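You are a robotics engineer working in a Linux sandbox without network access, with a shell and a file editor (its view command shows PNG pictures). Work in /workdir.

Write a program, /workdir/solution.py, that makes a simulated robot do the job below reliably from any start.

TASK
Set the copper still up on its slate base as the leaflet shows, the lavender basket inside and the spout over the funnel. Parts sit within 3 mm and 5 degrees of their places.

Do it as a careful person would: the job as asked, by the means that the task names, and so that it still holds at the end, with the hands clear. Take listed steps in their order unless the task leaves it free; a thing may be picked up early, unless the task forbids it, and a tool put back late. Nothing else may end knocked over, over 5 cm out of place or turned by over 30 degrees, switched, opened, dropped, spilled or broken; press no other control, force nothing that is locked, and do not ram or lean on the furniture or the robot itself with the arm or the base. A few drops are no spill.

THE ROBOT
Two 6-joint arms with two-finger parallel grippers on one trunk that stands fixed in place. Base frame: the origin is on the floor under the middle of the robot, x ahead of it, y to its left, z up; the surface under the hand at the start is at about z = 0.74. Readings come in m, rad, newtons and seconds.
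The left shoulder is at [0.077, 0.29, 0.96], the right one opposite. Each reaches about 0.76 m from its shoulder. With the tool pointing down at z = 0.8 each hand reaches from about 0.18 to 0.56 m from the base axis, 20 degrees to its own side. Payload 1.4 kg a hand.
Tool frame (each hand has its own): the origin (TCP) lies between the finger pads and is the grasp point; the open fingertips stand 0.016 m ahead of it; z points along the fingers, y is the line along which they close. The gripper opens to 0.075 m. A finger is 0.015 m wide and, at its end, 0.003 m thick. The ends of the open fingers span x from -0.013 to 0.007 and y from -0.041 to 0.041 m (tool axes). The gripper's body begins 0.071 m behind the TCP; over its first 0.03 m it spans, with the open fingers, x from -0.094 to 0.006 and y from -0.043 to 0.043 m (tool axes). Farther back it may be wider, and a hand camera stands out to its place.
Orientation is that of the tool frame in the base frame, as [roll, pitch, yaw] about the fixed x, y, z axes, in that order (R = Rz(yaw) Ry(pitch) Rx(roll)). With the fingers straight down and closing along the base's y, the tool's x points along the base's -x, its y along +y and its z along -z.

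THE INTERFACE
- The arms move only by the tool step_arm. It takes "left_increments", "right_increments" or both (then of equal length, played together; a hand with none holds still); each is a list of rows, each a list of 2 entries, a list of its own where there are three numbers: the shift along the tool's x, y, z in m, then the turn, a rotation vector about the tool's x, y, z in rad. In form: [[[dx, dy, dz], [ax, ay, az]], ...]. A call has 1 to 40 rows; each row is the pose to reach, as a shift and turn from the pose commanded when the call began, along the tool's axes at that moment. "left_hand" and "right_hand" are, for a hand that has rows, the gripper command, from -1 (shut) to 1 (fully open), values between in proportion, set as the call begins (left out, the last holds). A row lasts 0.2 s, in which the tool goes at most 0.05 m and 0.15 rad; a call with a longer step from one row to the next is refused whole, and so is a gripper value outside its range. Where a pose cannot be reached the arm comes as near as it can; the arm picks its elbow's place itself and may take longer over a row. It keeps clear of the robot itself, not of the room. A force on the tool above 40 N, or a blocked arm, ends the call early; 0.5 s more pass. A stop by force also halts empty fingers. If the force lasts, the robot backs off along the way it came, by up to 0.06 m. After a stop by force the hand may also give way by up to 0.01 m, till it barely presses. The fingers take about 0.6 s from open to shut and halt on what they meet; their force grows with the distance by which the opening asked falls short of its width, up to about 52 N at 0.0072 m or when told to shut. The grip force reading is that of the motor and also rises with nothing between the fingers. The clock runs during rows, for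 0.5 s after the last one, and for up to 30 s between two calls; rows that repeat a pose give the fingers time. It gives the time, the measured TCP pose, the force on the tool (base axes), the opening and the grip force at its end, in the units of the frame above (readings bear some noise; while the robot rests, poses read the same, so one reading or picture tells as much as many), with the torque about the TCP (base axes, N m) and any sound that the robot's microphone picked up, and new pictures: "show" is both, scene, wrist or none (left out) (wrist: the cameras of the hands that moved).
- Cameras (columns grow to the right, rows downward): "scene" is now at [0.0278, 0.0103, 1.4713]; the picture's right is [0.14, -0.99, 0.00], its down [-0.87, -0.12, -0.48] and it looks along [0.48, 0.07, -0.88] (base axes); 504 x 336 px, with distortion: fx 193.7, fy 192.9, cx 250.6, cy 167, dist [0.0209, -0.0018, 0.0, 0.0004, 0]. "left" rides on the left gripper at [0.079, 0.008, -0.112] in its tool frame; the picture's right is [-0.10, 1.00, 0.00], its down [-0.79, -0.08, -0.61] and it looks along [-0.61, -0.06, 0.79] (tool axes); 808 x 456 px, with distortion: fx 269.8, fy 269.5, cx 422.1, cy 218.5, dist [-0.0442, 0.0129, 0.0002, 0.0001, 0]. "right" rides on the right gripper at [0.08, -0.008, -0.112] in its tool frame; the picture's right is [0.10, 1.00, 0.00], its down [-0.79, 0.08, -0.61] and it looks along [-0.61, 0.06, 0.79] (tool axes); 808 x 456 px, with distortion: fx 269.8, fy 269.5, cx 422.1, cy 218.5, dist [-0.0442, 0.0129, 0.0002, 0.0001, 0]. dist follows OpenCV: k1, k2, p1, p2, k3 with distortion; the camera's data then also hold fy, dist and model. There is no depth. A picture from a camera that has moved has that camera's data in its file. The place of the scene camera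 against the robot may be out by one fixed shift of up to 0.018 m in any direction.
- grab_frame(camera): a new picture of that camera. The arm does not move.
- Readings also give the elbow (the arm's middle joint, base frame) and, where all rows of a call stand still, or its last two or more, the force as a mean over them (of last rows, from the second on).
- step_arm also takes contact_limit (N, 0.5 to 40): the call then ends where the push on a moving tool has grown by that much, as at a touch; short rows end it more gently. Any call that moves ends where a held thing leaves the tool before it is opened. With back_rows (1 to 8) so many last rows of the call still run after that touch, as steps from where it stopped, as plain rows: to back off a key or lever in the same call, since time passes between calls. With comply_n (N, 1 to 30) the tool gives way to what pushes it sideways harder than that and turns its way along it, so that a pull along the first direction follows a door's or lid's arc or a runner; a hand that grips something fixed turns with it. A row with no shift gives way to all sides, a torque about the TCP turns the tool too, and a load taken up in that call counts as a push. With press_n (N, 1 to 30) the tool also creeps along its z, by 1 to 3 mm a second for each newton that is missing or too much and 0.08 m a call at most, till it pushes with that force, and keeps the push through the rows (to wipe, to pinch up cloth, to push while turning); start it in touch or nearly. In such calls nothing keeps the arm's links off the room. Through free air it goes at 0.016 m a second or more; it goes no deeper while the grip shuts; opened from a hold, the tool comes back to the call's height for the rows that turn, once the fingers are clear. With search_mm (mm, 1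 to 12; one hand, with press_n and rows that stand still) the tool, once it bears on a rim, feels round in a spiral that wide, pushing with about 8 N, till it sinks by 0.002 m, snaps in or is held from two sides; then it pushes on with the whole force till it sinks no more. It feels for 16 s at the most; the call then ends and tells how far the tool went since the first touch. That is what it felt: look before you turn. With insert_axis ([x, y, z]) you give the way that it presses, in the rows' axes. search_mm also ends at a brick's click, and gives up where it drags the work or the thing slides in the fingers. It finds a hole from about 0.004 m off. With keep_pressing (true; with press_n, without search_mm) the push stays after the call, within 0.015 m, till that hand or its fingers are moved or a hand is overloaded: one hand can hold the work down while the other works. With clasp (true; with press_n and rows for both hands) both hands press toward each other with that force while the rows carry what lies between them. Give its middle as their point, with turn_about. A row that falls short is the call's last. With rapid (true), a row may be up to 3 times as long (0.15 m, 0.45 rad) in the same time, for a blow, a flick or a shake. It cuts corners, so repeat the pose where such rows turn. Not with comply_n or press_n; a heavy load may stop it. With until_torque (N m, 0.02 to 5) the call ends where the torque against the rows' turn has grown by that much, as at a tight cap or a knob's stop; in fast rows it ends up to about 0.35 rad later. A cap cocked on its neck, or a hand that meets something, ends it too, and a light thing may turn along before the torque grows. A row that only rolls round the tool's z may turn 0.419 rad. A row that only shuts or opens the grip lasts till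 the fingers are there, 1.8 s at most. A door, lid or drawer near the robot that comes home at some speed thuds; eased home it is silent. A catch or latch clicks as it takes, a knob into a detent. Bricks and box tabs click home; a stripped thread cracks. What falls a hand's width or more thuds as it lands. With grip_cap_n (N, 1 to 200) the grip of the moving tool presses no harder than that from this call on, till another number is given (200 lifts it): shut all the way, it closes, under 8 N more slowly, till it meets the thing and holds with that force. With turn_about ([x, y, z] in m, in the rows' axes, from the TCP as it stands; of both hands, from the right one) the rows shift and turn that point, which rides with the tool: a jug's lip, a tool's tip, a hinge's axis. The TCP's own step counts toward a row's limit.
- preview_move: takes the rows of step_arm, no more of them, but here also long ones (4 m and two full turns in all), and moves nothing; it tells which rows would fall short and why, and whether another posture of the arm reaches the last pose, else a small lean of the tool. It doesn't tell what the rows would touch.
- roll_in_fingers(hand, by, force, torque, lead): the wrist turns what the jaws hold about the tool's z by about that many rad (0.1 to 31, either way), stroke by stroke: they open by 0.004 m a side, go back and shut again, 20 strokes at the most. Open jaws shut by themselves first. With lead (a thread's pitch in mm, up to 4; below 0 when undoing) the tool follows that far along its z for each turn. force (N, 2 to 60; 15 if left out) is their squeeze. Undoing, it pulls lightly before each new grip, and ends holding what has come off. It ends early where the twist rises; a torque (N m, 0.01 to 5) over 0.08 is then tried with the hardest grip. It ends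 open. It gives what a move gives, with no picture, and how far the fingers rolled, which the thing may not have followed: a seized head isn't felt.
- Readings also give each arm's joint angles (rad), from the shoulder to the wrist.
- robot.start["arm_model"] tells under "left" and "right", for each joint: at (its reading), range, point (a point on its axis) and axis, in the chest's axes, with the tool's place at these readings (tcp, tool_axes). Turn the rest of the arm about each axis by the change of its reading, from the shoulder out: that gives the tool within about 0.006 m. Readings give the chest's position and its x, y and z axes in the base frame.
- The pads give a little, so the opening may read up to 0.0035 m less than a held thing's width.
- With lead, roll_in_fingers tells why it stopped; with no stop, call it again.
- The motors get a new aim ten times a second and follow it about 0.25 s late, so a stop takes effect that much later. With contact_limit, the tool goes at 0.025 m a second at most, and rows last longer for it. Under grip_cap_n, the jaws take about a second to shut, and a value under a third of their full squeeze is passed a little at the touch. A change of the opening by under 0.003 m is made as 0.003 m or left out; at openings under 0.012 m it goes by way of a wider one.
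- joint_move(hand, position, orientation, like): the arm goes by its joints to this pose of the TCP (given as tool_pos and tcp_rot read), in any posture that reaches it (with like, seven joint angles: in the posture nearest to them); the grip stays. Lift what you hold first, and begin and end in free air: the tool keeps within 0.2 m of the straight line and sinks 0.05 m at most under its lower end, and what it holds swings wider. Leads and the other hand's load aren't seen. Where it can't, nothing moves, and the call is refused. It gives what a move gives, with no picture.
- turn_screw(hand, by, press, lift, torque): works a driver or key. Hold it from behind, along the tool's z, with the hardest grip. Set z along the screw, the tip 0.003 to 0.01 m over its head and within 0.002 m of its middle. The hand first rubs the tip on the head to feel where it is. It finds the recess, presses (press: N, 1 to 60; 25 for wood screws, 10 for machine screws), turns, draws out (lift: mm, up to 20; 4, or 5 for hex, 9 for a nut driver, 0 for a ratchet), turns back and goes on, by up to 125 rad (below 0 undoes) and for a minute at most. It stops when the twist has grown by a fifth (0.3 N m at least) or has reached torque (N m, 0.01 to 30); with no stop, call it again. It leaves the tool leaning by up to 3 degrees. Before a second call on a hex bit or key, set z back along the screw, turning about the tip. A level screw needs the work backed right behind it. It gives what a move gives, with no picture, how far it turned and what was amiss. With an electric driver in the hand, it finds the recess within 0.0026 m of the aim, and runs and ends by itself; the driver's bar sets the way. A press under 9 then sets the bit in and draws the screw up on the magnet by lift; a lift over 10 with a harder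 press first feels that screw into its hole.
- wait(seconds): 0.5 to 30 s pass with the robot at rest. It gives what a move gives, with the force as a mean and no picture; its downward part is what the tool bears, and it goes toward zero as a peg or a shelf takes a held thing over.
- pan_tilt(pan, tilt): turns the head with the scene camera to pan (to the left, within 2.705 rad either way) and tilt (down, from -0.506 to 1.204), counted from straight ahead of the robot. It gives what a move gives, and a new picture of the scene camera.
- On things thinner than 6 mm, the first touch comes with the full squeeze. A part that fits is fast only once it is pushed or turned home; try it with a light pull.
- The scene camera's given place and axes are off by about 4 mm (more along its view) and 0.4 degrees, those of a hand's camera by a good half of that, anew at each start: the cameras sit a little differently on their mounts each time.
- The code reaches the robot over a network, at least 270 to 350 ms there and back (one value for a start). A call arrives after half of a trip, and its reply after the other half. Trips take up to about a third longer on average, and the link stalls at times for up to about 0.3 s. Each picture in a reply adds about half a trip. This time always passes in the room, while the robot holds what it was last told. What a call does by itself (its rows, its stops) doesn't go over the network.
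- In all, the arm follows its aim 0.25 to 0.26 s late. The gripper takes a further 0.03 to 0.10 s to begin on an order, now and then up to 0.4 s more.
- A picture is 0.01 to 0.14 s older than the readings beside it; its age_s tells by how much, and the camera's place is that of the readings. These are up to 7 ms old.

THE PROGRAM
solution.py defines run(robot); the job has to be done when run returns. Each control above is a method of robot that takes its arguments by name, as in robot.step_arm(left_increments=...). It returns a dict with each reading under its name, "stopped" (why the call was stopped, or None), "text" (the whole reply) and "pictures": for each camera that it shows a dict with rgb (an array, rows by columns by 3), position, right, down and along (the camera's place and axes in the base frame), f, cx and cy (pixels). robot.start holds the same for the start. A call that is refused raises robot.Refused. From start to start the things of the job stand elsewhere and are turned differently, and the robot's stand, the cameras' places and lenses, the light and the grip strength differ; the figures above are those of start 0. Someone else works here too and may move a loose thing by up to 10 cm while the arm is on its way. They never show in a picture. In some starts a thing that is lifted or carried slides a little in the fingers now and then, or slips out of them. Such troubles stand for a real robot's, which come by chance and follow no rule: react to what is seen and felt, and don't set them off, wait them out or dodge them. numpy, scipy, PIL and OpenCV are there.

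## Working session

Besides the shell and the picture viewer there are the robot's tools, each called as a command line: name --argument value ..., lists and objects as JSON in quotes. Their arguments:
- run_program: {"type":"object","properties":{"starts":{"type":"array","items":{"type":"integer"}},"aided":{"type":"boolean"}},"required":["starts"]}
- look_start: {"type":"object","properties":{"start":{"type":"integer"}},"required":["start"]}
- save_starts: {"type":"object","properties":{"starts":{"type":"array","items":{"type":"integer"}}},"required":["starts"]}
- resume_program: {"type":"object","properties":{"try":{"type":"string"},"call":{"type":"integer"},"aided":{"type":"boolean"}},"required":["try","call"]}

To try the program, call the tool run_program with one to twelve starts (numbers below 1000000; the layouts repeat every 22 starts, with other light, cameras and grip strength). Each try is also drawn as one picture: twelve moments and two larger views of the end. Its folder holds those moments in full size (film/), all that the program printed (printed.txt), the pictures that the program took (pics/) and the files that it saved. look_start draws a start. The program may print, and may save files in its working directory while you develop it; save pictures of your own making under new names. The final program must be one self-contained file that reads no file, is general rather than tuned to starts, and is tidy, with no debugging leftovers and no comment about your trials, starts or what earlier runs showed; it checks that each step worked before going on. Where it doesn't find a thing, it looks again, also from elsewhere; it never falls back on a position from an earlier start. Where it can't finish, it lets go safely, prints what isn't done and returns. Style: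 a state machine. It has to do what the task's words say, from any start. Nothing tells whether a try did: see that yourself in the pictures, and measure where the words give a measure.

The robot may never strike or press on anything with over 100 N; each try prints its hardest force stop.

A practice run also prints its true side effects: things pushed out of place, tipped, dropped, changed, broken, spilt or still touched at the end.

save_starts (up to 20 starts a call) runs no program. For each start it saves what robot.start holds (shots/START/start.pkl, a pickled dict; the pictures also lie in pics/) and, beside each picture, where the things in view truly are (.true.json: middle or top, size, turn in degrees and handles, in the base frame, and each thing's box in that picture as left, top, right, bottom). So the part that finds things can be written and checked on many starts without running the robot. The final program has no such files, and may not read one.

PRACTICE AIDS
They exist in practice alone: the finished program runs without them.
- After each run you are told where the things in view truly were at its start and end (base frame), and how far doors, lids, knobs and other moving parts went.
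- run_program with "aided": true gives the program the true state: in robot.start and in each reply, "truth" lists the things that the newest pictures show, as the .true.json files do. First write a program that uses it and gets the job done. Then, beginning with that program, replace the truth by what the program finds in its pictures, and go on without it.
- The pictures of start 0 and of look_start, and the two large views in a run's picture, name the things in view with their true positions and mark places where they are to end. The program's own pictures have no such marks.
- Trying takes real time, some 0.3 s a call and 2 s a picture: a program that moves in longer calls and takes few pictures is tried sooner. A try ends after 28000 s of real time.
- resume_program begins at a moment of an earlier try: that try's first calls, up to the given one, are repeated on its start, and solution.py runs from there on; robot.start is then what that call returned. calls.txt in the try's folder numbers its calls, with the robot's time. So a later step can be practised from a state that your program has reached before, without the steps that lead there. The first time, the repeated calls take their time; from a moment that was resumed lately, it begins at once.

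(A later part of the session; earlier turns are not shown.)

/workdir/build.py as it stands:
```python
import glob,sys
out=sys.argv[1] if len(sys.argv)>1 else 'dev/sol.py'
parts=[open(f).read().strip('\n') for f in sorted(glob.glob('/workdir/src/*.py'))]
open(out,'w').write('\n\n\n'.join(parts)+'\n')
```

```bash
cd /workdir && cat src/80* | head -c 29000
```

```text
# ---------------------------------------------------------------- the job

SURVEY = {  # x, y, z of the tool, then yaw, pitch and roll in degrees
    "left": ((0.25, 0.45, 1.0, 10, 0, 5), (0.32, 0.28, 0.94, 20, -15, 0), (0.26, 0.04, 0.96, 35, -10, 30),
             (0.33, 0.08, 0.97, -30, 0, 0), (0.5, 0.07, 0.98, -25, 50, 100), (0.47, 0.22, 0.95, 50, 15, 65),
             (0.48, 0.31, 0.95, -85, -5, 30), (0.47, 0.45, 0.96, 20, 12, 0)),
    "right": ((0.28, -0.32, 1.0, 0, 0, 0), (0.29, -0.24, 0.95, 80, 20, 80), (0.32, -0.18, 0.93, -40, -25, -25),
              (0.26, -0.08, 0.97, 45, -5, 40), (0.46, -0.08, 0.94, 15, 10, 15), (0.46, -0.12, 0.95, 45, 55, -95),
              (0.44, -0.28, 0.95, 85, -15, -25), (0.51, -0.31, 0.94, -10, 10, -30))}
ANY_WAY, ASIDE = ("seat", "table", "air"), ("table",)
POINTING = ("pot", "pipe")


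class Job:
    """The state machine. Each state is a method that gives the next one."""

    MOST_SETBACKS, MOST_LOOKS = 10, 32
    NEAR_ENOUGH, TRUE_ENOUGH = 2.2 * MM, 3.2 * DEG
    SPRING = 0.55 * MM  # by which a soft arm reaches farther as it sets its load down

    def __init__(self, robot):
        self.world = World()
        self.things = self.world.things
        self.room = Room(self.world)
        self.planner = Planner(self.world, self.room)
        self.arms = {hand: Arm(robot, self.room, hand) for hand in HANDS}
        self.agenda = None
        self.setbacks = collections.Counter()
        self.missing, self.carries = {}, 0
        self.move = self.aim = self.last_view = None

    def run(self):
        state = self.survey
        while state is not None:
            state = self.enter(state)

    def enter(self, state):
        try:
            return state()
        except Trouble as trouble:
            print(f"{self.name}: {trouble}")
            self.setbacks[self.name] += 1
            if state in (self.approach, self.grasp, self.lift, self.carry, self.lower, self.set_down) and not self.missing:
                self.planner.mishaps[self.arm.hand].append(self.aim)
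                self.world.jolt(self.things, 1 * MM)
            return self.recover if self.setbacks[self.name] <= self.MOST_SETBACKS else self.give_up

    @property
    def name(self):
        return self.agenda[0][0] if self.agenda else "the still"

    @property
    def part(self):
        return self.things[self.name]

    @property
    def arm(self):
        return self.arms[self.move.hand]

    @property
    def giver(self):
        """The hand that holds the part still for the other one, or None."""
        return self.world.steady and self.world.steady.hand

    # ------------------------------------------------------------ seeing

    def observe(self, arm, earlier=(), retake=True, slack=1.0):
        """Fits an arm's new picture, and notes the things that are not where they were thought to be.

        A picture that doesn't fit is taken again; if several things seem off, with more slack for the arm.
        """
        world = self.world
        view = self.last_view = world.admit(arm.view(), earlier, slack)
        world.age()
        before, doubtful = world.snapshot(), {self.name} & set(world.known())
        for _ in range(2):
            world.restore(before)
            sure = [name for name in world.known() if name not in doubtful]
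            world.fit([view], sure, fingers=arm.held() is None, search=True)
            wrong = {name for name in sure if self.things[name].holder is None and misfits(world, view, name)}
            doubtful |= wrong
            if not wrong:
                break
        if retake and doubtful - {self.name} and not self.missing:
            world.restore(before)
            arm.stay(picture=True)
            return self.observe(arm, earlier, False, 3.5 if len(doubtful - {self.name}) > 1 else 1.0)
        for name in sorted(doubtful, key=lambda name: (name != self.name, name)):
            if name != self.name and self.missing:
                break  # what is missing may stand in front of it
            if not refit(world, [view], name) and (name == self.name or gone(world, view, name)):
                self.missing[name] = world.in_room(self.things[name])[:3, 3]
        for each in world.views:
            each.calibration.play = each.play.copy()
        for each in self.arms.values():
            each.refresh()
        return view

    def look_at(self, places, weights, earlier=(), across=np.zeros(3)):
        """Takes a picture of some weighted places, from elsewhere than the earlier views."""
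        options = []
        for arm in self.arms.values():
            if arm.hand != self.giver:
                with self.room.arms_parked([other(arm.hand)] if self.giver is None else []):
                    worth, tool = self.planner.lookout(arm.hand, places, weights, arm.gap, arm.load(), earlier, across)
                options.append((worth * (0.3 if arm.held() is not None else 1.0 if arm.parked() else 1.4), arm, tool))
        _, arm, tool = max(options, key=lambda option: option[0])
        if self.giver is None:
            self.arms[other(arm.hand)].park()
        arm.travel(tool, picture=True)
        return self.observe(arm, earlier)

    def examine(self, names, earlier=()):
        """Takes another picture of some known parts; of one that points somewhere, not from its side."""
        places = np.vstack([apply(self.world.in_room(self.things[name]), landmarks(name)) for name in names])
        across = self.world.in_room(self.things[names[0]])[:3, 1] * (names[0] in POINTING)
        return self.look_at(places, np.ones(len(places)), earlier, across)

    def measure(self, name):
        """Fits a part that should be in its seat afresh, to pictures from two sides."""
        views = [self.examine([name], [self.last_view])]
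        views.append(self.examine([name], views))
        self.suppose_seated(name, self.things[name].pose, 2 * MM)
        self.missing.pop(name, None)
        if not refit(self.world, views, name):
            self.missing[name] = self.things[name].centre()

    def find_spout(self):
        """Looks at the seated pot till a picture shows where its spout points."""
        views = []
        while len(views) < 4 and not self.missing and not best_spin(self.world, views[-1:], "pot")[1]:
            views.append(self.examine(["pot"], views))

    def suppose_seated(self, name, M, spread):
        """Takes a part to stand upright at the height of its seat, between the pose M and its place."""
        tip, place = (2.5 if name == "funnel" else 0.5) * DEG, self.place(name)[:3, 3]
        seated = pose(rot_z(heading(M[:3, 0])), (*(M[:2, 3] + place[:2]) / 2, place[2]))
        self.world.put(name, seated, [spread, spread, 0.5 * MM, tip, tip, 1.5 * DEG])

    def find(self, name, volume, views, rolls, heights=(TABLE_Z,), guesses=()):
        poses = itertools.chain(guesses, racked(self.world, name), candidates(volume, name, rolls, heights))
        if locate(self.world, views, name, poses):
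            self.missing.pop(name, None)
        return name not in self.missing

    def find_all(self, names, volume, views):
        for name in names:
            rolls = likely_rolls(name) if name in SMALL else [0.0]
            self.missing[name] = None
            if not self.find(name, volume, views, rolls):
                self.missing[name] = apply(next(candidates(volume, name, rolls)), MESHES[name].centre)
            elif name not in ("block", "pipe"):
                volume.barred |= volume.footprint(MESHES[name], self.things[name].pose)

    def map_table(self, views):
        """Finds the table's edges, the large parts, then the small ones between them, and what else stands there."""
        fit_afresh(self.world, views)
        views = [view for view in views if not misfits(self.world, view, "base")]
        volume = Volume(views)
        self.room.near_edge, self.room.right_edge = volume.table_edges()
        volume.keep_to_table(self.room.near_edge, self.room.right_edge)
        volume.barred |= volume.footprint(MESHES["base"], self.things["base"].pose)
        self.find_all(LARGE, volume, views)
        between = Volume(views, self.world.obstacles())
        between.on_table = volume.on_table
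        between.barred = ndimage.binary_dilation(volume.large_things(self.world), iterations=2)
        between.bar_vessels(self.world)
        self.find_all(SMALL, between, views)
        fit_afresh(self.world, views)
        self.room.set_clutter(volume.clutter(volume.large_things(self.world)))
        for arm in self.arms.values():
            arm.refresh()

    def seek(self, name):
        """Looks for a thing round its last place, then wherever the table has not yet been seen well."""
        thing, views, last, volume = self.things[name], [], self.missing[name], Volume()
        guesses = [] if thing.pose is None else [thing.pose]
        thing.pose = thing.holder = None
        volume.keep_to_table(self.room.near_edge, self.room.right_edge)
        volume.barred = self.room.heights > Volume.LOW_CLUTTER
        volume.bar_vessels(self.world)
        places = np.vstack([self.room.open_places(), last])
        doubt = np.exp(-np.linalg.norm((places - last)[:, :2], axis=1) / 0.06) + 0.01
        at_seat = name in SEATS and np.linalg.norm((self.place(name)[:3, 3] - last)[:2]) < 0.1
        doubt[-1] += 8 * at_seat
        guesses += askew(name, self.place(name)) if at_seat else []
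        for _ in range(self.MOST_LOOKS):
            with self.room.wary_of(self.missing, [(thing.mesh, M) for M in guesses]):
                view = self.look_at(places, doubt, views)
            views.append(view)
            volume.add(view, self.world.obstacles(view))
            doubt *= 1 - 0.75 * np.sqrt(sharpness(view.camera, places)) * in_sight(view.eye, places, self.world.obstacles(view))
            heights = TABLE_Z, TABLE_Z + 18 * MM
            if len(views) % 2 == 0 and self.find(name, volume, views, likely_rolls(name), heights, guesses * (len(views) < 5)):
                self.room.set_clutter(self.room.heights * (volume.barred | ~volume.footprint(thing.mesh, thing.pose, 25 * MM)))
                return
        raise Trouble(f"the {name} is nowhere to be seen")

    def seek_missing(self):
        while self.missing:
            self.seek(next(iter(self.missing)))

    # ------------------------------------------------------------ places

    def place(self, name):
        return self.things["base"].pose @ SEATS[name].pose

    def mouth(self, name):
        """The point in a part's upper opening to aim at: its middle, shifted a little to where it should be."""
        middle = apply(self.things[name].pose, MESHES[name].corners[:, 2].max() * Z)[:2]
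        way = self.place(name)[:2, 3] - middle
        return middle + unit(way) * min(np.linalg.norm(way), 0.7 * MM)

    def seat_for(self, goal):
        """The part's place, shifted to suit what carries it, and with the goal's turn if that is free."""
        ideal, support = self.place(self.name), SEATS[self.name].support
        R = ideal[:3, :3] @ rot_z(nearest_like_spin(self.name, heading(goal[:3, 0]) - heading(ideal[:3, 0])))
        if support == "base":
            return pose(R, ideal[:3, 3])
        spot = self.mouth(support)
        if self.name == "pipe":
            far = self.mouth("pot")
            R = rot_z(heading(far - spot))
            spot = (spot + far) / 2 - 0.07 * R[:2, 0]
        return pose(R, (*spot, ideal[2, 3]))

    def sits_right(self, name, grace=0.0):
        thing = self.things[name]
        if thing.pose is None or thing.holder is not None or name in self.missing:
            return False
        off = inverse(self.place(name)) @ thing.pose
        yaw = heading(off[:3, 0])
        angle = max(angle_between(off[:3, 2], Z), abs(wrap(yaw - nearest_like_spin(name, yaw))))
        middle = thing.mesh.centre * (name == "pipe", 0, 1)
        miss = (apply(off, middle) - middle) * ((0.6, 0.6, 1) if SEATS[name].support == "base" else 1)  # a ring holds these
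        return np.linalg.norm(miss) < self.NEAR_ENOUGH * (1 + grace) and angle < self.TRUE_ENOUGH * (1 + grace)

    def done(self):
        return [name for name in SEATS if self.agenda is not None and (name, ANY_WAY) not in self.agenda]

    def disturbed(self):
        """The parts that were seated and no longer seem to be."""
        return [name for name in self.done() if not self.sits_right(name, 0.25 + 0.12 * self.setbacks[name])]

    def headroom(self, M, least):
        """The rise, from a least one on, at which the part at a pose is free of all around it."""
        for rise in least + np.arange(0, 60, 5) * MM:
            points = apply(shift(z=rise) @ M, self.part.mesh.spheres[:, :3])
            if self.room.distances(points, 0, [self.name]).min() > 11 * MM:
                return rise
        return least

    def farthest_back(self, arm, tool, gap):
        """The pose straight back from a grasp that gives the best overview, if the arm can get there."""
        distances = STANDOFF + np.arange(-1, 7) * 12 * MM
        stops = tool @ pose(p=-np.outer(distances, Z))
        margin, clearance = arm.calibration.solve(stops)[1], self.room.clearances(arm.hand, stops, gap, [self.name])[:, 1:].min(1)
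        free = np.where(distances > STANDOFF, (margin > 0.06) & (clearance > 8 * MM), margin > 0)
        return stops[max(np.cumprod(free).sum() - 1, 0)]

    # ------------------------------------------------------------ states

    def survey(self):
        """Pictures the table from both hands, calibrates the arms and finds everything."""
        views = []
        for arm in self.arms.values():
            arm.swing(PARK[arm.hand])
        for aside in (0.0, 0.03):
            for arm in self.arms.values():
                for x, y, z, *angles in SURVEY[arm.hand]:
                    with contextlib.suppress(Trouble):
                        arm.swing(pose(pointing_down(*np.radians(angles)), (x - aside, y + aside, z)), picture=True)
                        views.append(self.world.admit(arm.view(), views))
                arm.swing(PARK[arm.hand])
            if locate_base(self.world, views):
                self.map_table(views)
                return self.take_stock
        raise Trouble("the slate base is nowhere to be seen")

    def take_stock(self):
        """Finds what the survey missed, and notes the parts that have to be brought out before the still is built."""
        self.seek_missing()
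        self.agenda = [(name, ANY_WAY) for name in SEATS]
        for name in SEATS:
            self.things[name].pose = levelled(name, self.things[name].pose)
            step = self.planner.time_to_fetch(name)
            if step is not None:
                self.agenda.insert(self.agenda.index((step, ANY_WAY)), (name, ASIDE))
        return self.plan

    def plan(self):
        """Chooses the next move."""
        self.seek_missing()
        if self.giver is None and self.disturbed():
            return self.go_back
        if not self.agenda:
            return self.inspect
        ways = self.agenda[0][1] if self.giver is None else ANY_WAY[:2]
        if ways == ANY_WAY and self.sits_right(self.name):
            self.agenda.pop(0)
            return self.plan
        self.part.pose = levelled(self.name, self.part.pose)
        self.move = self.planner.choose(self.name, self.place(self.name), ways, self.giver)
        if self.move is not None:
            return self.approach
        if ways == ASIDE and not self.sits_right(self.name, 3):
            self.agenda.pop(0)
            return self.plan
        self.examine([self.name])
        raise Trouble("no grasp is within reach")

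    def approach(self):
        """Comes up to the part in two stages, with a picture at each."""
        arm, grasp, planned = self.arm, self.move.grasp, self.part.pose
        self.aim = planned @ grasp["tool"]
        if self.giver is None:
            self.arms[other(arm.hand)].park()
        arm.travel(self.farthest_back(arm, self.aim, grasp["gap"]), grasp["gap"], picture=True)
        for near in (False, True):
            if near:
                arm.line(self.part.pose @ grasp["tool"] @ back(STANDOFF), 18 * MM, rest=2, picture=True)
            self.observe(arm)
            corners = self.part.mesh.corners
            moved = np.linalg.norm(apply(self.part.pose, corners) - apply(planned, corners), axis=1).max()
            if self.missing or moved > 7 * MM:
                raise Trouble("things are not as they were")
        return self.grasp

    def grasp(self):
        arm, grasp = self.arm, self.move.grasp
        goal = self.part.pose @ grasp["tool"]
        arm.line(goal, start=goal @ back(STANDOFF - 6 * MM))
        if np.linalg.norm(arm.miss(goal, FINGERTIP)) < 7 * MM:
            arm.home_in(goal, 1.0 * MM, FINGERTIP, 2)
        if np.linalg.norm(arm.miss(goal, FINGERTIP)) > 3.5 * MM:
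            depth = (FINGERTIP - apply(inverse(arm.tool) @ self.part.pose, grasp["point"]))[2]
            if depth < 0.5 * MM or np.linalg.norm(arm.miss(goal, FINGERTIP)) > 7 * MM:
                raise Trouble("the fingers met something")
            arm.relax()
        arm.grip(0.0)
        if not self.gripping(grasp["width"]):
            raise Trouble(f"the fingers shut to {arm.gap / MM:.0f} mm")
        M = inverse(arm.tool) @ self.part.pose
        M[1, 3] -= apply(M, grasp["point"])[1]
        self.world.put(self.name, M, np.r_[np.array([1, 0.6, 1]) * MM, np.array([1.5, 2.5, 1.5]) * DEG], arm.hand, grasp["point"])
        arm.refresh()
        self.carries = 0
        return self.lift

    def gripping(self, width):
        return max(width - 4.5 * MM, 1.5 * MM) < self.arm.gap < width + 3.5 * MM

    def lift(self):
        """Frees the part: from the other hand, or straight up from where it stood."""
        arm = self.arm
        if self.giver is not None:
            giver, self.world.steady = self.arms[self.giver], None
            giver.grip(giver.gap + 18 * MM)
            giver.line(giver.tool @ back(STANDOFF))
            giver.park()
        else:
            arm.line(shift(z=self.headroom(self.world.in_room(self.part), 28 * MM)) @ arm.tool)
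        return self.carry

    def carry(self):
        """Brings the part over its goal and looks at both."""
        arm = self.arm
        self.carries += 1
        for _ in range(3):
            if not self.gripping(self.move.grasp["width"]):
                raise Trouble("the part has left the fingers")
            grasp = self.move.grasp.copy()
            grasp["tool"] = inverse(self.part.pose)
            move = self.planner.outlet(arm.hand, self.name, grasp, self.move.goal, self.move.onto)
            if move is None:
                raise Trouble("the part can't be set down as it is held")
            self.move, self.aim = move, move.goal @ grasp["tool"]
            rise = {"seat": self.headroom(move.goal, SEATS[self.name].depth + 12 * MM), "table": 22 * MM, "air": 0}[move.onto]
            arm.travel(shift(z=rise) @ self.aim, picture=True)
            self.observe(arm)
            if self.missing:
                raise Trouble("things are not as they were")
            slid = offset(*(M @ shift(*grasp["point"]) for M in (inverse(grasp["tool"]), self.part.pose)))
            if np.linalg.norm(slid[3:]) < 6 * DEG:
                break
        turn_unseen = self.name in POINTING and not best_spin(self.world, [self.last_view], self.name)[1]
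        if self.move.onto == "seat" and (turn_unseen or self.carries > 1 or np.linalg.norm(slid[:3]) > 4 * MM):
            return self.sight
        return self.offer if self.move.onto == "air" else self.lower

    def sight(self):
        """Has the other hand look at the held part too, since one picture leaves its pose in doubt."""
        self.world.steady = self.last_view
        with contextlib.suppress(Trouble):
            self.examine([self.name], [self.last_view])
        self.world.steady = None
        self.arms[other(self.move.hand)].park()
        if self.missing:
            raise Trouble("things are not as they were")
        return self.lower

    def offer(self):
        """Holds the part still for the other hand."""
        self.world.steady = self.last_view
        self.world.put(self.name, self.world.in_room(self.part), np.repeat([1.5 * MM, 1 * DEG], 3), about=self.move.grasp["point"])
        self.arm.refresh()
        return self.plan

    def landing(self, short=0.0):
        """The tool's pose with the part at its goal, or short of it; and where in the tool frame the part comes to rest."""
        goal = self.seat_for(self.move.goal) if self.move.onto == "seat" else self.move.goal
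        goal = shift(*short * unit((SHOULDER[self.move.hand] - goal[:3, 3])[:2])) @ goal
        feet = np.array([(0, 0, 0), (0.14, 0, -0.025)])[:1 + (self.name == "pipe")]
        return goal @ inverse(self.part.pose), apply(self.part.pose, feet)

    def lower(self):
        """Lets the part straight down in stages, each of which makes up for the last one's miss."""
        arm, (tool, feet) = self.arm, self.landing()
        depth, tolerance = (SEATS[self.name].depth, 0.9 * MM) if self.move.onto == "seat" else (0, 2 * MM)
        arm.line(shift(z=depth + 7 * MM) @ tool, start=shift(z=max(arm.miss(tool, feet)[0, 2], 0)) @ tool)
        for height in np.linspace(depth + 4 * MM, 3 * MM, int(depth / (7 * MM)) + 2):
            stage = shift(z=height) @ tool
            arm.line(stage, 6 * MM)
            if height < depth and arm.miss(stage, feet)[:, 2].min() > 4 * MM:
                raise Trouble("it is caught on the rim of its seat")
            arm.home_in(stage, tolerance, feet, 4 if height > depth else 1)
        return self.centre if self.move.onto == "seat" else self.set_down

    def centre(self):
        """Looks at the part just over its seat, and brings it to the middle."""
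        self.arm.stay(picture=True)
        self.observe(self.arm)
        if self.missing:
            raise Trouble("things are not as they were")
        tool, feet = self.landing(self.SPRING)
        self.arm.home_in(shift(z=2.5 * MM) @ tool, 0.6 * MM, feet, 3)
        return self.set_down

    def set_down(self):
        arm, (tool, feet) = self.arm, self.landing(self.SPRING)
        for aim in (0.4 * MM, -3 * MM):  # a harder push would also shift the part sideways
            arm.line(shift(z=aim) @ tool, 6 * MM, free=False)
            height = arm.miss(tool, feet)[:, 2].mean()
            if height < 3 * MM:
                break
        if self.move.onto == "seat" and height > min(0.6 * SEATS[self.name].depth, 7 * MM):
            raise Trouble(f"it stays {height / MM:.0f} mm above its seat")
        return self.release

    def release(self):
        arm, gap, M = self.arm, self.move.grasp["gap"], self.world.in_room(self.part)
        arm.grip(gap)
        arm.relax()
        if self.move.onto == "seat":
            self.suppose_seated(self.name, M, 1.1 * MM)
            self.world.jolt([name for name in self.done() if SEATS[name].cover == self.name], 0.6 * MM)
        else:
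            self.part.pose, self.part.holder = M, None
            settle(self.world, self.name, 4 * MM, 25 * DEG)
        arm.refresh()
        arm.line(self.farthest_back(arm, arm.tool, gap), 14 * MM, rest=2, picture=True)
        self.observe(arm)
        return self.check

    def check(self):
        """Goes on if the part sits in its place, or lies where it was to wait."""
        if self.move.onto == "seat":
            grace = 0.12 * self.setbacks[self.name]
            if self.name == "pot":
                self.find_spout()
            if not self.sits_right(self.name, grace) and set(self.missing) <= {self.name}:
                self.measure(self.name)
            if not self.sits_right(self.name, grace):
                raise Trouble("it does not sit in its place")
        if self.move.onto == "seat" or self.agenda[0][1] == ASIDE:
            self.agenda.pop(0)
        else:
            self.setbacks[self.name] += 1
        return self.plan

    def go_back(self):
        """Looks again at a disturbed part, and if it is off, has all that covers it taken off and put on again."""
        chain = self.disturbed()[:1]
        self.measure(chain[0])
        if chain[0] not in self.disturbed() or self.missing:
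            return self.plan
        while SEATS[chain[-1]].cover in self.done():
            chain.append(SEATS[chain[-1]].cover)
        self.agenda[:0] = [(name, ASIDE) for name in chain[:0:-1] if self.sits_right(name, 4)] + [(name, ANY_WAY) for name in chain]
        self.setbacks[chain[0]] += 1
        raise Trouble(f"the {chain[0]} has left its place")

    def recover(self):
        """Gets the hands free and the picture of things right again after a setback."""
        if self.agenda is None:
            return self.give_up if self.room.heights is None else self.take_stock
        arm = self.arm if self.move is not None else None
        if arm is not None and arm.held() is not None:
            if self.gripping(self.move.grasp["width"]):
                arm.relax()
                arm.line(shift(z=self.headroom(self.world.in_room(self.part), 0)) @ arm.tool)
                self.missing.pop(self.name, None)
                self.seek_missing()
                if self.carries >= 2:
                    self.move = self.move._replace(goal=None, onto="table")
                return self.carry
            self.missing[self.name] = apply(self.world.in_room(self.part), self.part.mesh.centre)
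            self.part.pose = self.part.holder = None
            arm.refresh()
        if arm is not None and arm.hand != self.giver:
            arm.relax()
            arm.grip(self.move.grasp["gap"])
            if self.room.clearances(arm.hand, arm.tool[None], arm.gap).min() < 12 * MM:
                arm.line(arm.tool @ back(STANDOFF), rest=2, picture=True)
                self.observe(arm)
        return self.plan

    def inspect(self):
        """Looks the finished still over, and takes the hands away."""
        self.world.jolt(SEATS, 0.5 * MM)
        for names in (["boiler", "dome", "thermometer"], ["pot", "funnel", "flask"]):
            self.examine(names, [self.last_view])
            if self.missing or self.disturbed():
                return self.plan
        for arm in self.arms.values():
            arm.park()
        print("The still is set up.")
        return None

    def give_up(self):
        """Sets down what is in the hand, takes the hands away and tells what is left."""
        for arm in self.arms.values():
            with contextlib.suppress(Trouble):
                if arm.held() is not None:
                    self.missing.clear()
                    self.move = self.move._replace(goal=None, onto="table")
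                    for state in (self.carry, self.lower, self.set_down):
                        state()
            with contextlib.suppress(Trouble):
                if arm.held() is not None or arm.hand == self.giver:
                    arm.grip(FULL_GAP)
                    arm.line(arm.tool @ back(STANDOFF))
                arm.park()
        print("Not done: " + ", ".join(name for name in SEATS if name not in self.done() or name in self.disturbed()))


def landmarks(name):
    """The points of a part that a picture should show; of the pot, its spout."""
    centres = MESHES[name].spheres[:, :3]
    return centres[centres[:, 0] > 50 * MM] if name == "pot" else centres[::4]


def nearest_like_spin(name, yaw):
    """Of the turns about its axis that leave a part the same, the nearest to a yaw."""
    period = np.pi / 2 if "stand" in name else 2 * np.pi
    return yaw if name in ROUND else period * np.round(yaw / period)


def run(robot):
    Job(robot).run()
```

```bash
cd /workdir && cat src/80* | tail -c +29001; cat src/30*; cat dev/seekview.py; cat tmp/sk1.py
```

```text
# ---------------------------------------------------------------- shapes (mm)

FINGER_SECTIONS = (
    (-60, (6.1, 1.1), (8.8, 21.7), (-88.3, 25.7), -79.8), (-50, (5.6, 1.4), (9, 20.1), (-72.8, 23.7), -61.1),
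    (-40, (5.4, 1.6), (8.7, 16.5), (-56.3, 18.8), -44.5), (-30, (5.4, 1.3), (8.7, 12.3), (-43.7, 14.9), -36.5),
    (-20, (5.6, 0.8), (8.5, 8.3), (-34.7, 10.5), -30.2), (-10, (5.8, 0.3), (8, 5.6), (-26.1, 6.9), -24.2),
    (0, (6.1, 0.1), (7.9, 4.1), (-17.3, 5.1), -17.7), (8, (6.1, -0.1), (7.7, 2.8), (-9.6, 3.7), -10.9),
    (14.8, (5.8, -0.1), (6.8, 2.1), (-3.4, 2.5), -4.5))
FINGERS = {side: Mesh(loft([[(x, side * y, z) for x, y in (a, b, c, (d, 0))][::side]
                            for z, a, b, c, d in FINGER_SECTIONS], "iron")) for side in (1, -1)}
PALM = Mesh(box((-94, -44, -100), (10, 44, -60), "iron"))


def stand(radius, height):
    inner = radius - 4.1
    legs = [box((inner + 0.8, -8, 12), (radius - 0.7, 8, height - 12.5), "iron", pose(rot_z(k * 90 * DEG)))
            for k in range(4)]
    return Mesh(lathe((inner, 0, "iron"), (radius, 0), (radius, 12.5), (inner, 12.5), (inner, 0)),
                lathe((inner, height - 13, "iron"), (radius, height - 13), (radius, height), (inner + 1.1, height),
                      (inner, height - 1.5), (inner, height - 13)), *legs)


def ring(x, inner, outer):
    return lathe((inner, 18, "brass"), (outer, 18), (outer - 1.3, 26), (inner + 1.1, 26), (inner, 18), at=shift(x * MM))


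def slab(length, width):
    corners = np.array([(-1, -1), (1, -1), (1, 1), (-1, 1)])
    return loft([[(*xy, z) for xy in corners * (length / 2 - bevel, width / 2 - bevel)]
                 for bevel, z in ((2, 0), (0, 2), (0, 16.6), (1.4, 18))], "slate")


def drilled(x):
    return lathe((0, 19, "hole"), (7, 19), (7, 20.1), (0, 20.1), sides=16, at=shift(x * MM))


WIDE_RING, MIDDLE_RING, SMALL_RING = -92.5, 47.5, 119.6
PEG = ((0, -13, "brass"), (3, -13), (5, -9), (5, 0), (10.4, 0), (10.4, 5))
HOLES = (2.5, 62.5, 132.5)
MESHES = {
    "base": Mesh(slab(315.4, 130.1),
                 ring(WIDE_RING, 26.9, 44.4), ring(MIDDLE_RING, 25.6, 34.4), ring(SMALL_RING, 23.8, 28.6)),
    "burner": Mesh(lathe((0, 0, "brass"), (24, 0), (25, 1.5), (25, 21.7), (20, 27.8), (7, 30), (7, 38),
                         (3.1, 38, "white"), (3.1, 44), (0, 44))),
    "wide stand": stand(50.2, 60),
    "boiler": Mesh(lathe((0, 0, "copper"), (44.2, 0), (44.2, 8), (50.9, 8), (53.8, 15.7), (55, 29.8), (52, 44),
                         (44, 55), (34.5, 60), (34.5, 62), (28.8, 62), (28.8, 77), (25.6, 77, "inside"),
                         (25.6, 20), (0, 20))),
    "basket": Mesh(lathe((0, 0, "steel"), (21.6, 0), (23.9, 3.3), (23.9, 33.7), (28, 33.7), (28, 35.8),
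                         (23.4, 35.8, "lavender"), (3.9, 40.2, "brass"), (3.9, 44.8), (6.9, 44.8), (6.9, 56.8),
                         (5, 59), (0, 59))),
    "dome": Mesh(lathe((0, 40, "inside"), (31, 30), (31, 0, "copper"), (34, 0), (34, 16.8), (40, 24), (42, 32.8),
                       (39, 43), (28, 53), (11.5, 63), (11.5, 83), (8.7, 83, "inside"), (6.8, 77), (6.8, 60), (0, 60))),
    "flask": Mesh(lathe((0, 0, "glass"), (22, 0), (22.1, 8.8, "navy"), (22.1, 25.7, "glass"), (22, 30.7), (11.5, 43),
                        (11.5, 55), (7.9, 55, "inside"), (7.9, 35), (0, 35))),
    "funnel": Mesh(lathe((2.8, 0, "white"), (4.2, 0), (6.1, 3.8), (6.1, 13.5), (11.5, 13.5), (20, 24.7), (20.2, 30.8, "navy"),
                         (20.3, 34), (18.3, 34, "white"), (18.4, 25.2), (3.9, 14.8, "inside"), (2.8, 0))),
    "tall stand": stand(40.2, 90),
    "pot": Mesh(lathe((0, 0, "copper"), (34, 0), (34, 8), (41, 8), (41, 65.8), (37.8, 65.8, "inside"),
                      (37.8, 15), (0, 15)),
                lathe((0, 50, "brass"), (11.5, 50), (11.5, 90), (8.6, 90, "inside"), (6.7, 84), (6.7, 70), (0, 70)),
                bent_tube((40, 23.7), (72, 20.6), (72, 8.8), 5.6, 3.3, "brass", 12)),
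    "pipe": Mesh(lathe(*PEG, (9.5, 5), (9.5, 40), (6.3, 40, "inside"), (4.7, 36), (4.7, 20), (0, 20), sides=32),
                 bent_tube((7, 25), (140, 5.9), (140, -23), 13, 6, "copper"),
                 lathe(*PEG, (0, 5), sides=32, at=shift(140 * MM, 0, -25 * MM))),
    "thermometer": Mesh(lathe((0, 0, "steel"), (1.8, 0), (3.6, 4), (3.6, 14, "cork"), (9, 14), (9.4, 26),
                              (6, 26, "white"), (6, 58.8), (4, 62), (0, 62), sides=24)),
    "block": Mesh(box((-162.5, -24, 0), (162.5, 24, 20), "oak"), box((-157.5, -20, 20), (-117.5, 20, 45), "oak"),
                  *map(drilled, HOLES)),
}
MASS = {"burner": 0.07, "wide stand": 0.19, "boiler": 0.33, "basket": 0.07, "dome": 0.12, "flask": 0.045, "funnel": 0.02,
        "tall stand": 0.19, "pot": 0.26, "pipe": 0.1, "thermometer": 0.02}
"""seekview.py RUN name lo hi : the views of a seek, cropped at the true place"""
from surveytest import *
import sol
def seek_views(run,lo,hi):
    """world at the last picture, with all views of the range"""
    run=run_dir(run); F=[f for f in sorted(glob.glob(run+'/obs*.pkl')) if lo<=int(f[-8:-4])<=hi]
    j=offline_job(); w=j.world; V=[]; T={}
    s=pickle.load(open(run+'/end.pkl','rb')); j.room.near_edge,j.room.right_edge=s['edges']; j.room.set_clutter(np.load(run+'/clutter.npy'))
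    O=[pickle.load(open(f,'rb')) for f in F]; w.restore(O[-1]['after']); w.tools=dict(O[-1]['tools'])
    for f,o in zip(F,O):
        v=w.admit(View(w.arms[o['hand']],dict(o['pic'],rgb=cv2.imdecode(o['pic']['rgb'],1)),o['q'],o['gap']),V,.5); v.play[:]=o['play']; v.update(); v.n=int(f[-8:-4]); V.append(v); T.update(o['truth'])
    return j,w,V,T
if __name__=='__main__':
    ims=[]; a=sys.argv[1:]
    for run,name,lo,hi in zip(a[::4],a[1::4],a[2::4],a[3::4]):
        name=name.replace('_',' '); j,w,V,T=seek_views(run,int(lo),int(hi)); w.things[name].pose=None
        c=np.array(T[name]['centre']); print(run,name,T[name]['centre'],T[name]['tilt'],T[name]['yaw'],len(V))
        S=[v for v in V if v.sees(c[None])[1][0] and in_sight(v.eye,c[None]+.01*Z,w.obstacles())[0]]; print([v.n for v in S])
        ims+=([crop(v,items(w,v),c,.05+MESHES[name].radius*.6,240) for v in S]+[np.zeros((240,240,3),np.uint8)]*5)[:5]
    sheet(ims,5)
from seekview import *
a=sys.argv[1:]; ims=[]
for run,name,lo,hi in zip(a[::4],a[1::4],a[2::4],a[3::4]):
    name=name.replace('_',' '); j,w,V,T=seek_views(run,int(lo),int(hi)); w.things[name].pose=None; c=np.array(T[name]['centre']); mesh=MESHES[name]
    vol=Volume(); vol.keep_to_table(j.room.near_edge,j.room.right_edge); vol.barred=j.room.heights>Volume.LOW_CLUTTER; vol.bar_vessels(w)
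    for v in V: vol.add(v,w.obstacles(v))
    print(run,[round(r/DEG) for r in likely_rolls(name)])
    for roll,h in itertools.product(likely_rolls(name),(0,.018)):
        P=vol.peaks(mesh,lying(mesh,rot_x(roll),TABLE_Z+h),np.arange(0,360,15)*DEG,60); d=np.array([np.linalg.norm(apply(M,mesh.centre)-c) for s,M in P]); k=np.flatnonzero(d<.012)
        print('  ',round(roll/DEG),h,'top %.2f'%P[0][0],[(apply(M,mesh.centre)[:2]*1e3).round().astype(int).tolist() for s,M in P[:4]],'true',(k[0],round(float(P[k[0]][0]),2)) if len(k) else None)
    for s in ('table','white','navy'): ims.append(cv2.resize(np.dstack([(vol.share(s)[l]*255).astype(np.uint8) for l in (1,2,3)])[:110,110:220],(330,330),interpolation=cv2.INTER_NEAREST))
sheet(ims,3)
```

```bash
cd /workdir && cp -r src tmp/src_v22 && python build.py solution.py && wc solution.py && grep -n "open(\|pickle\|json\|import os" solution.py; python -c "import solution" && df -h /workdir | tail -1 && du -sh runs tmp
```

```text
  2505  15843 130637 solution.py
/dev/vda        252G   12G   70G  14% /
9.1G	runs
466M	tmp
```

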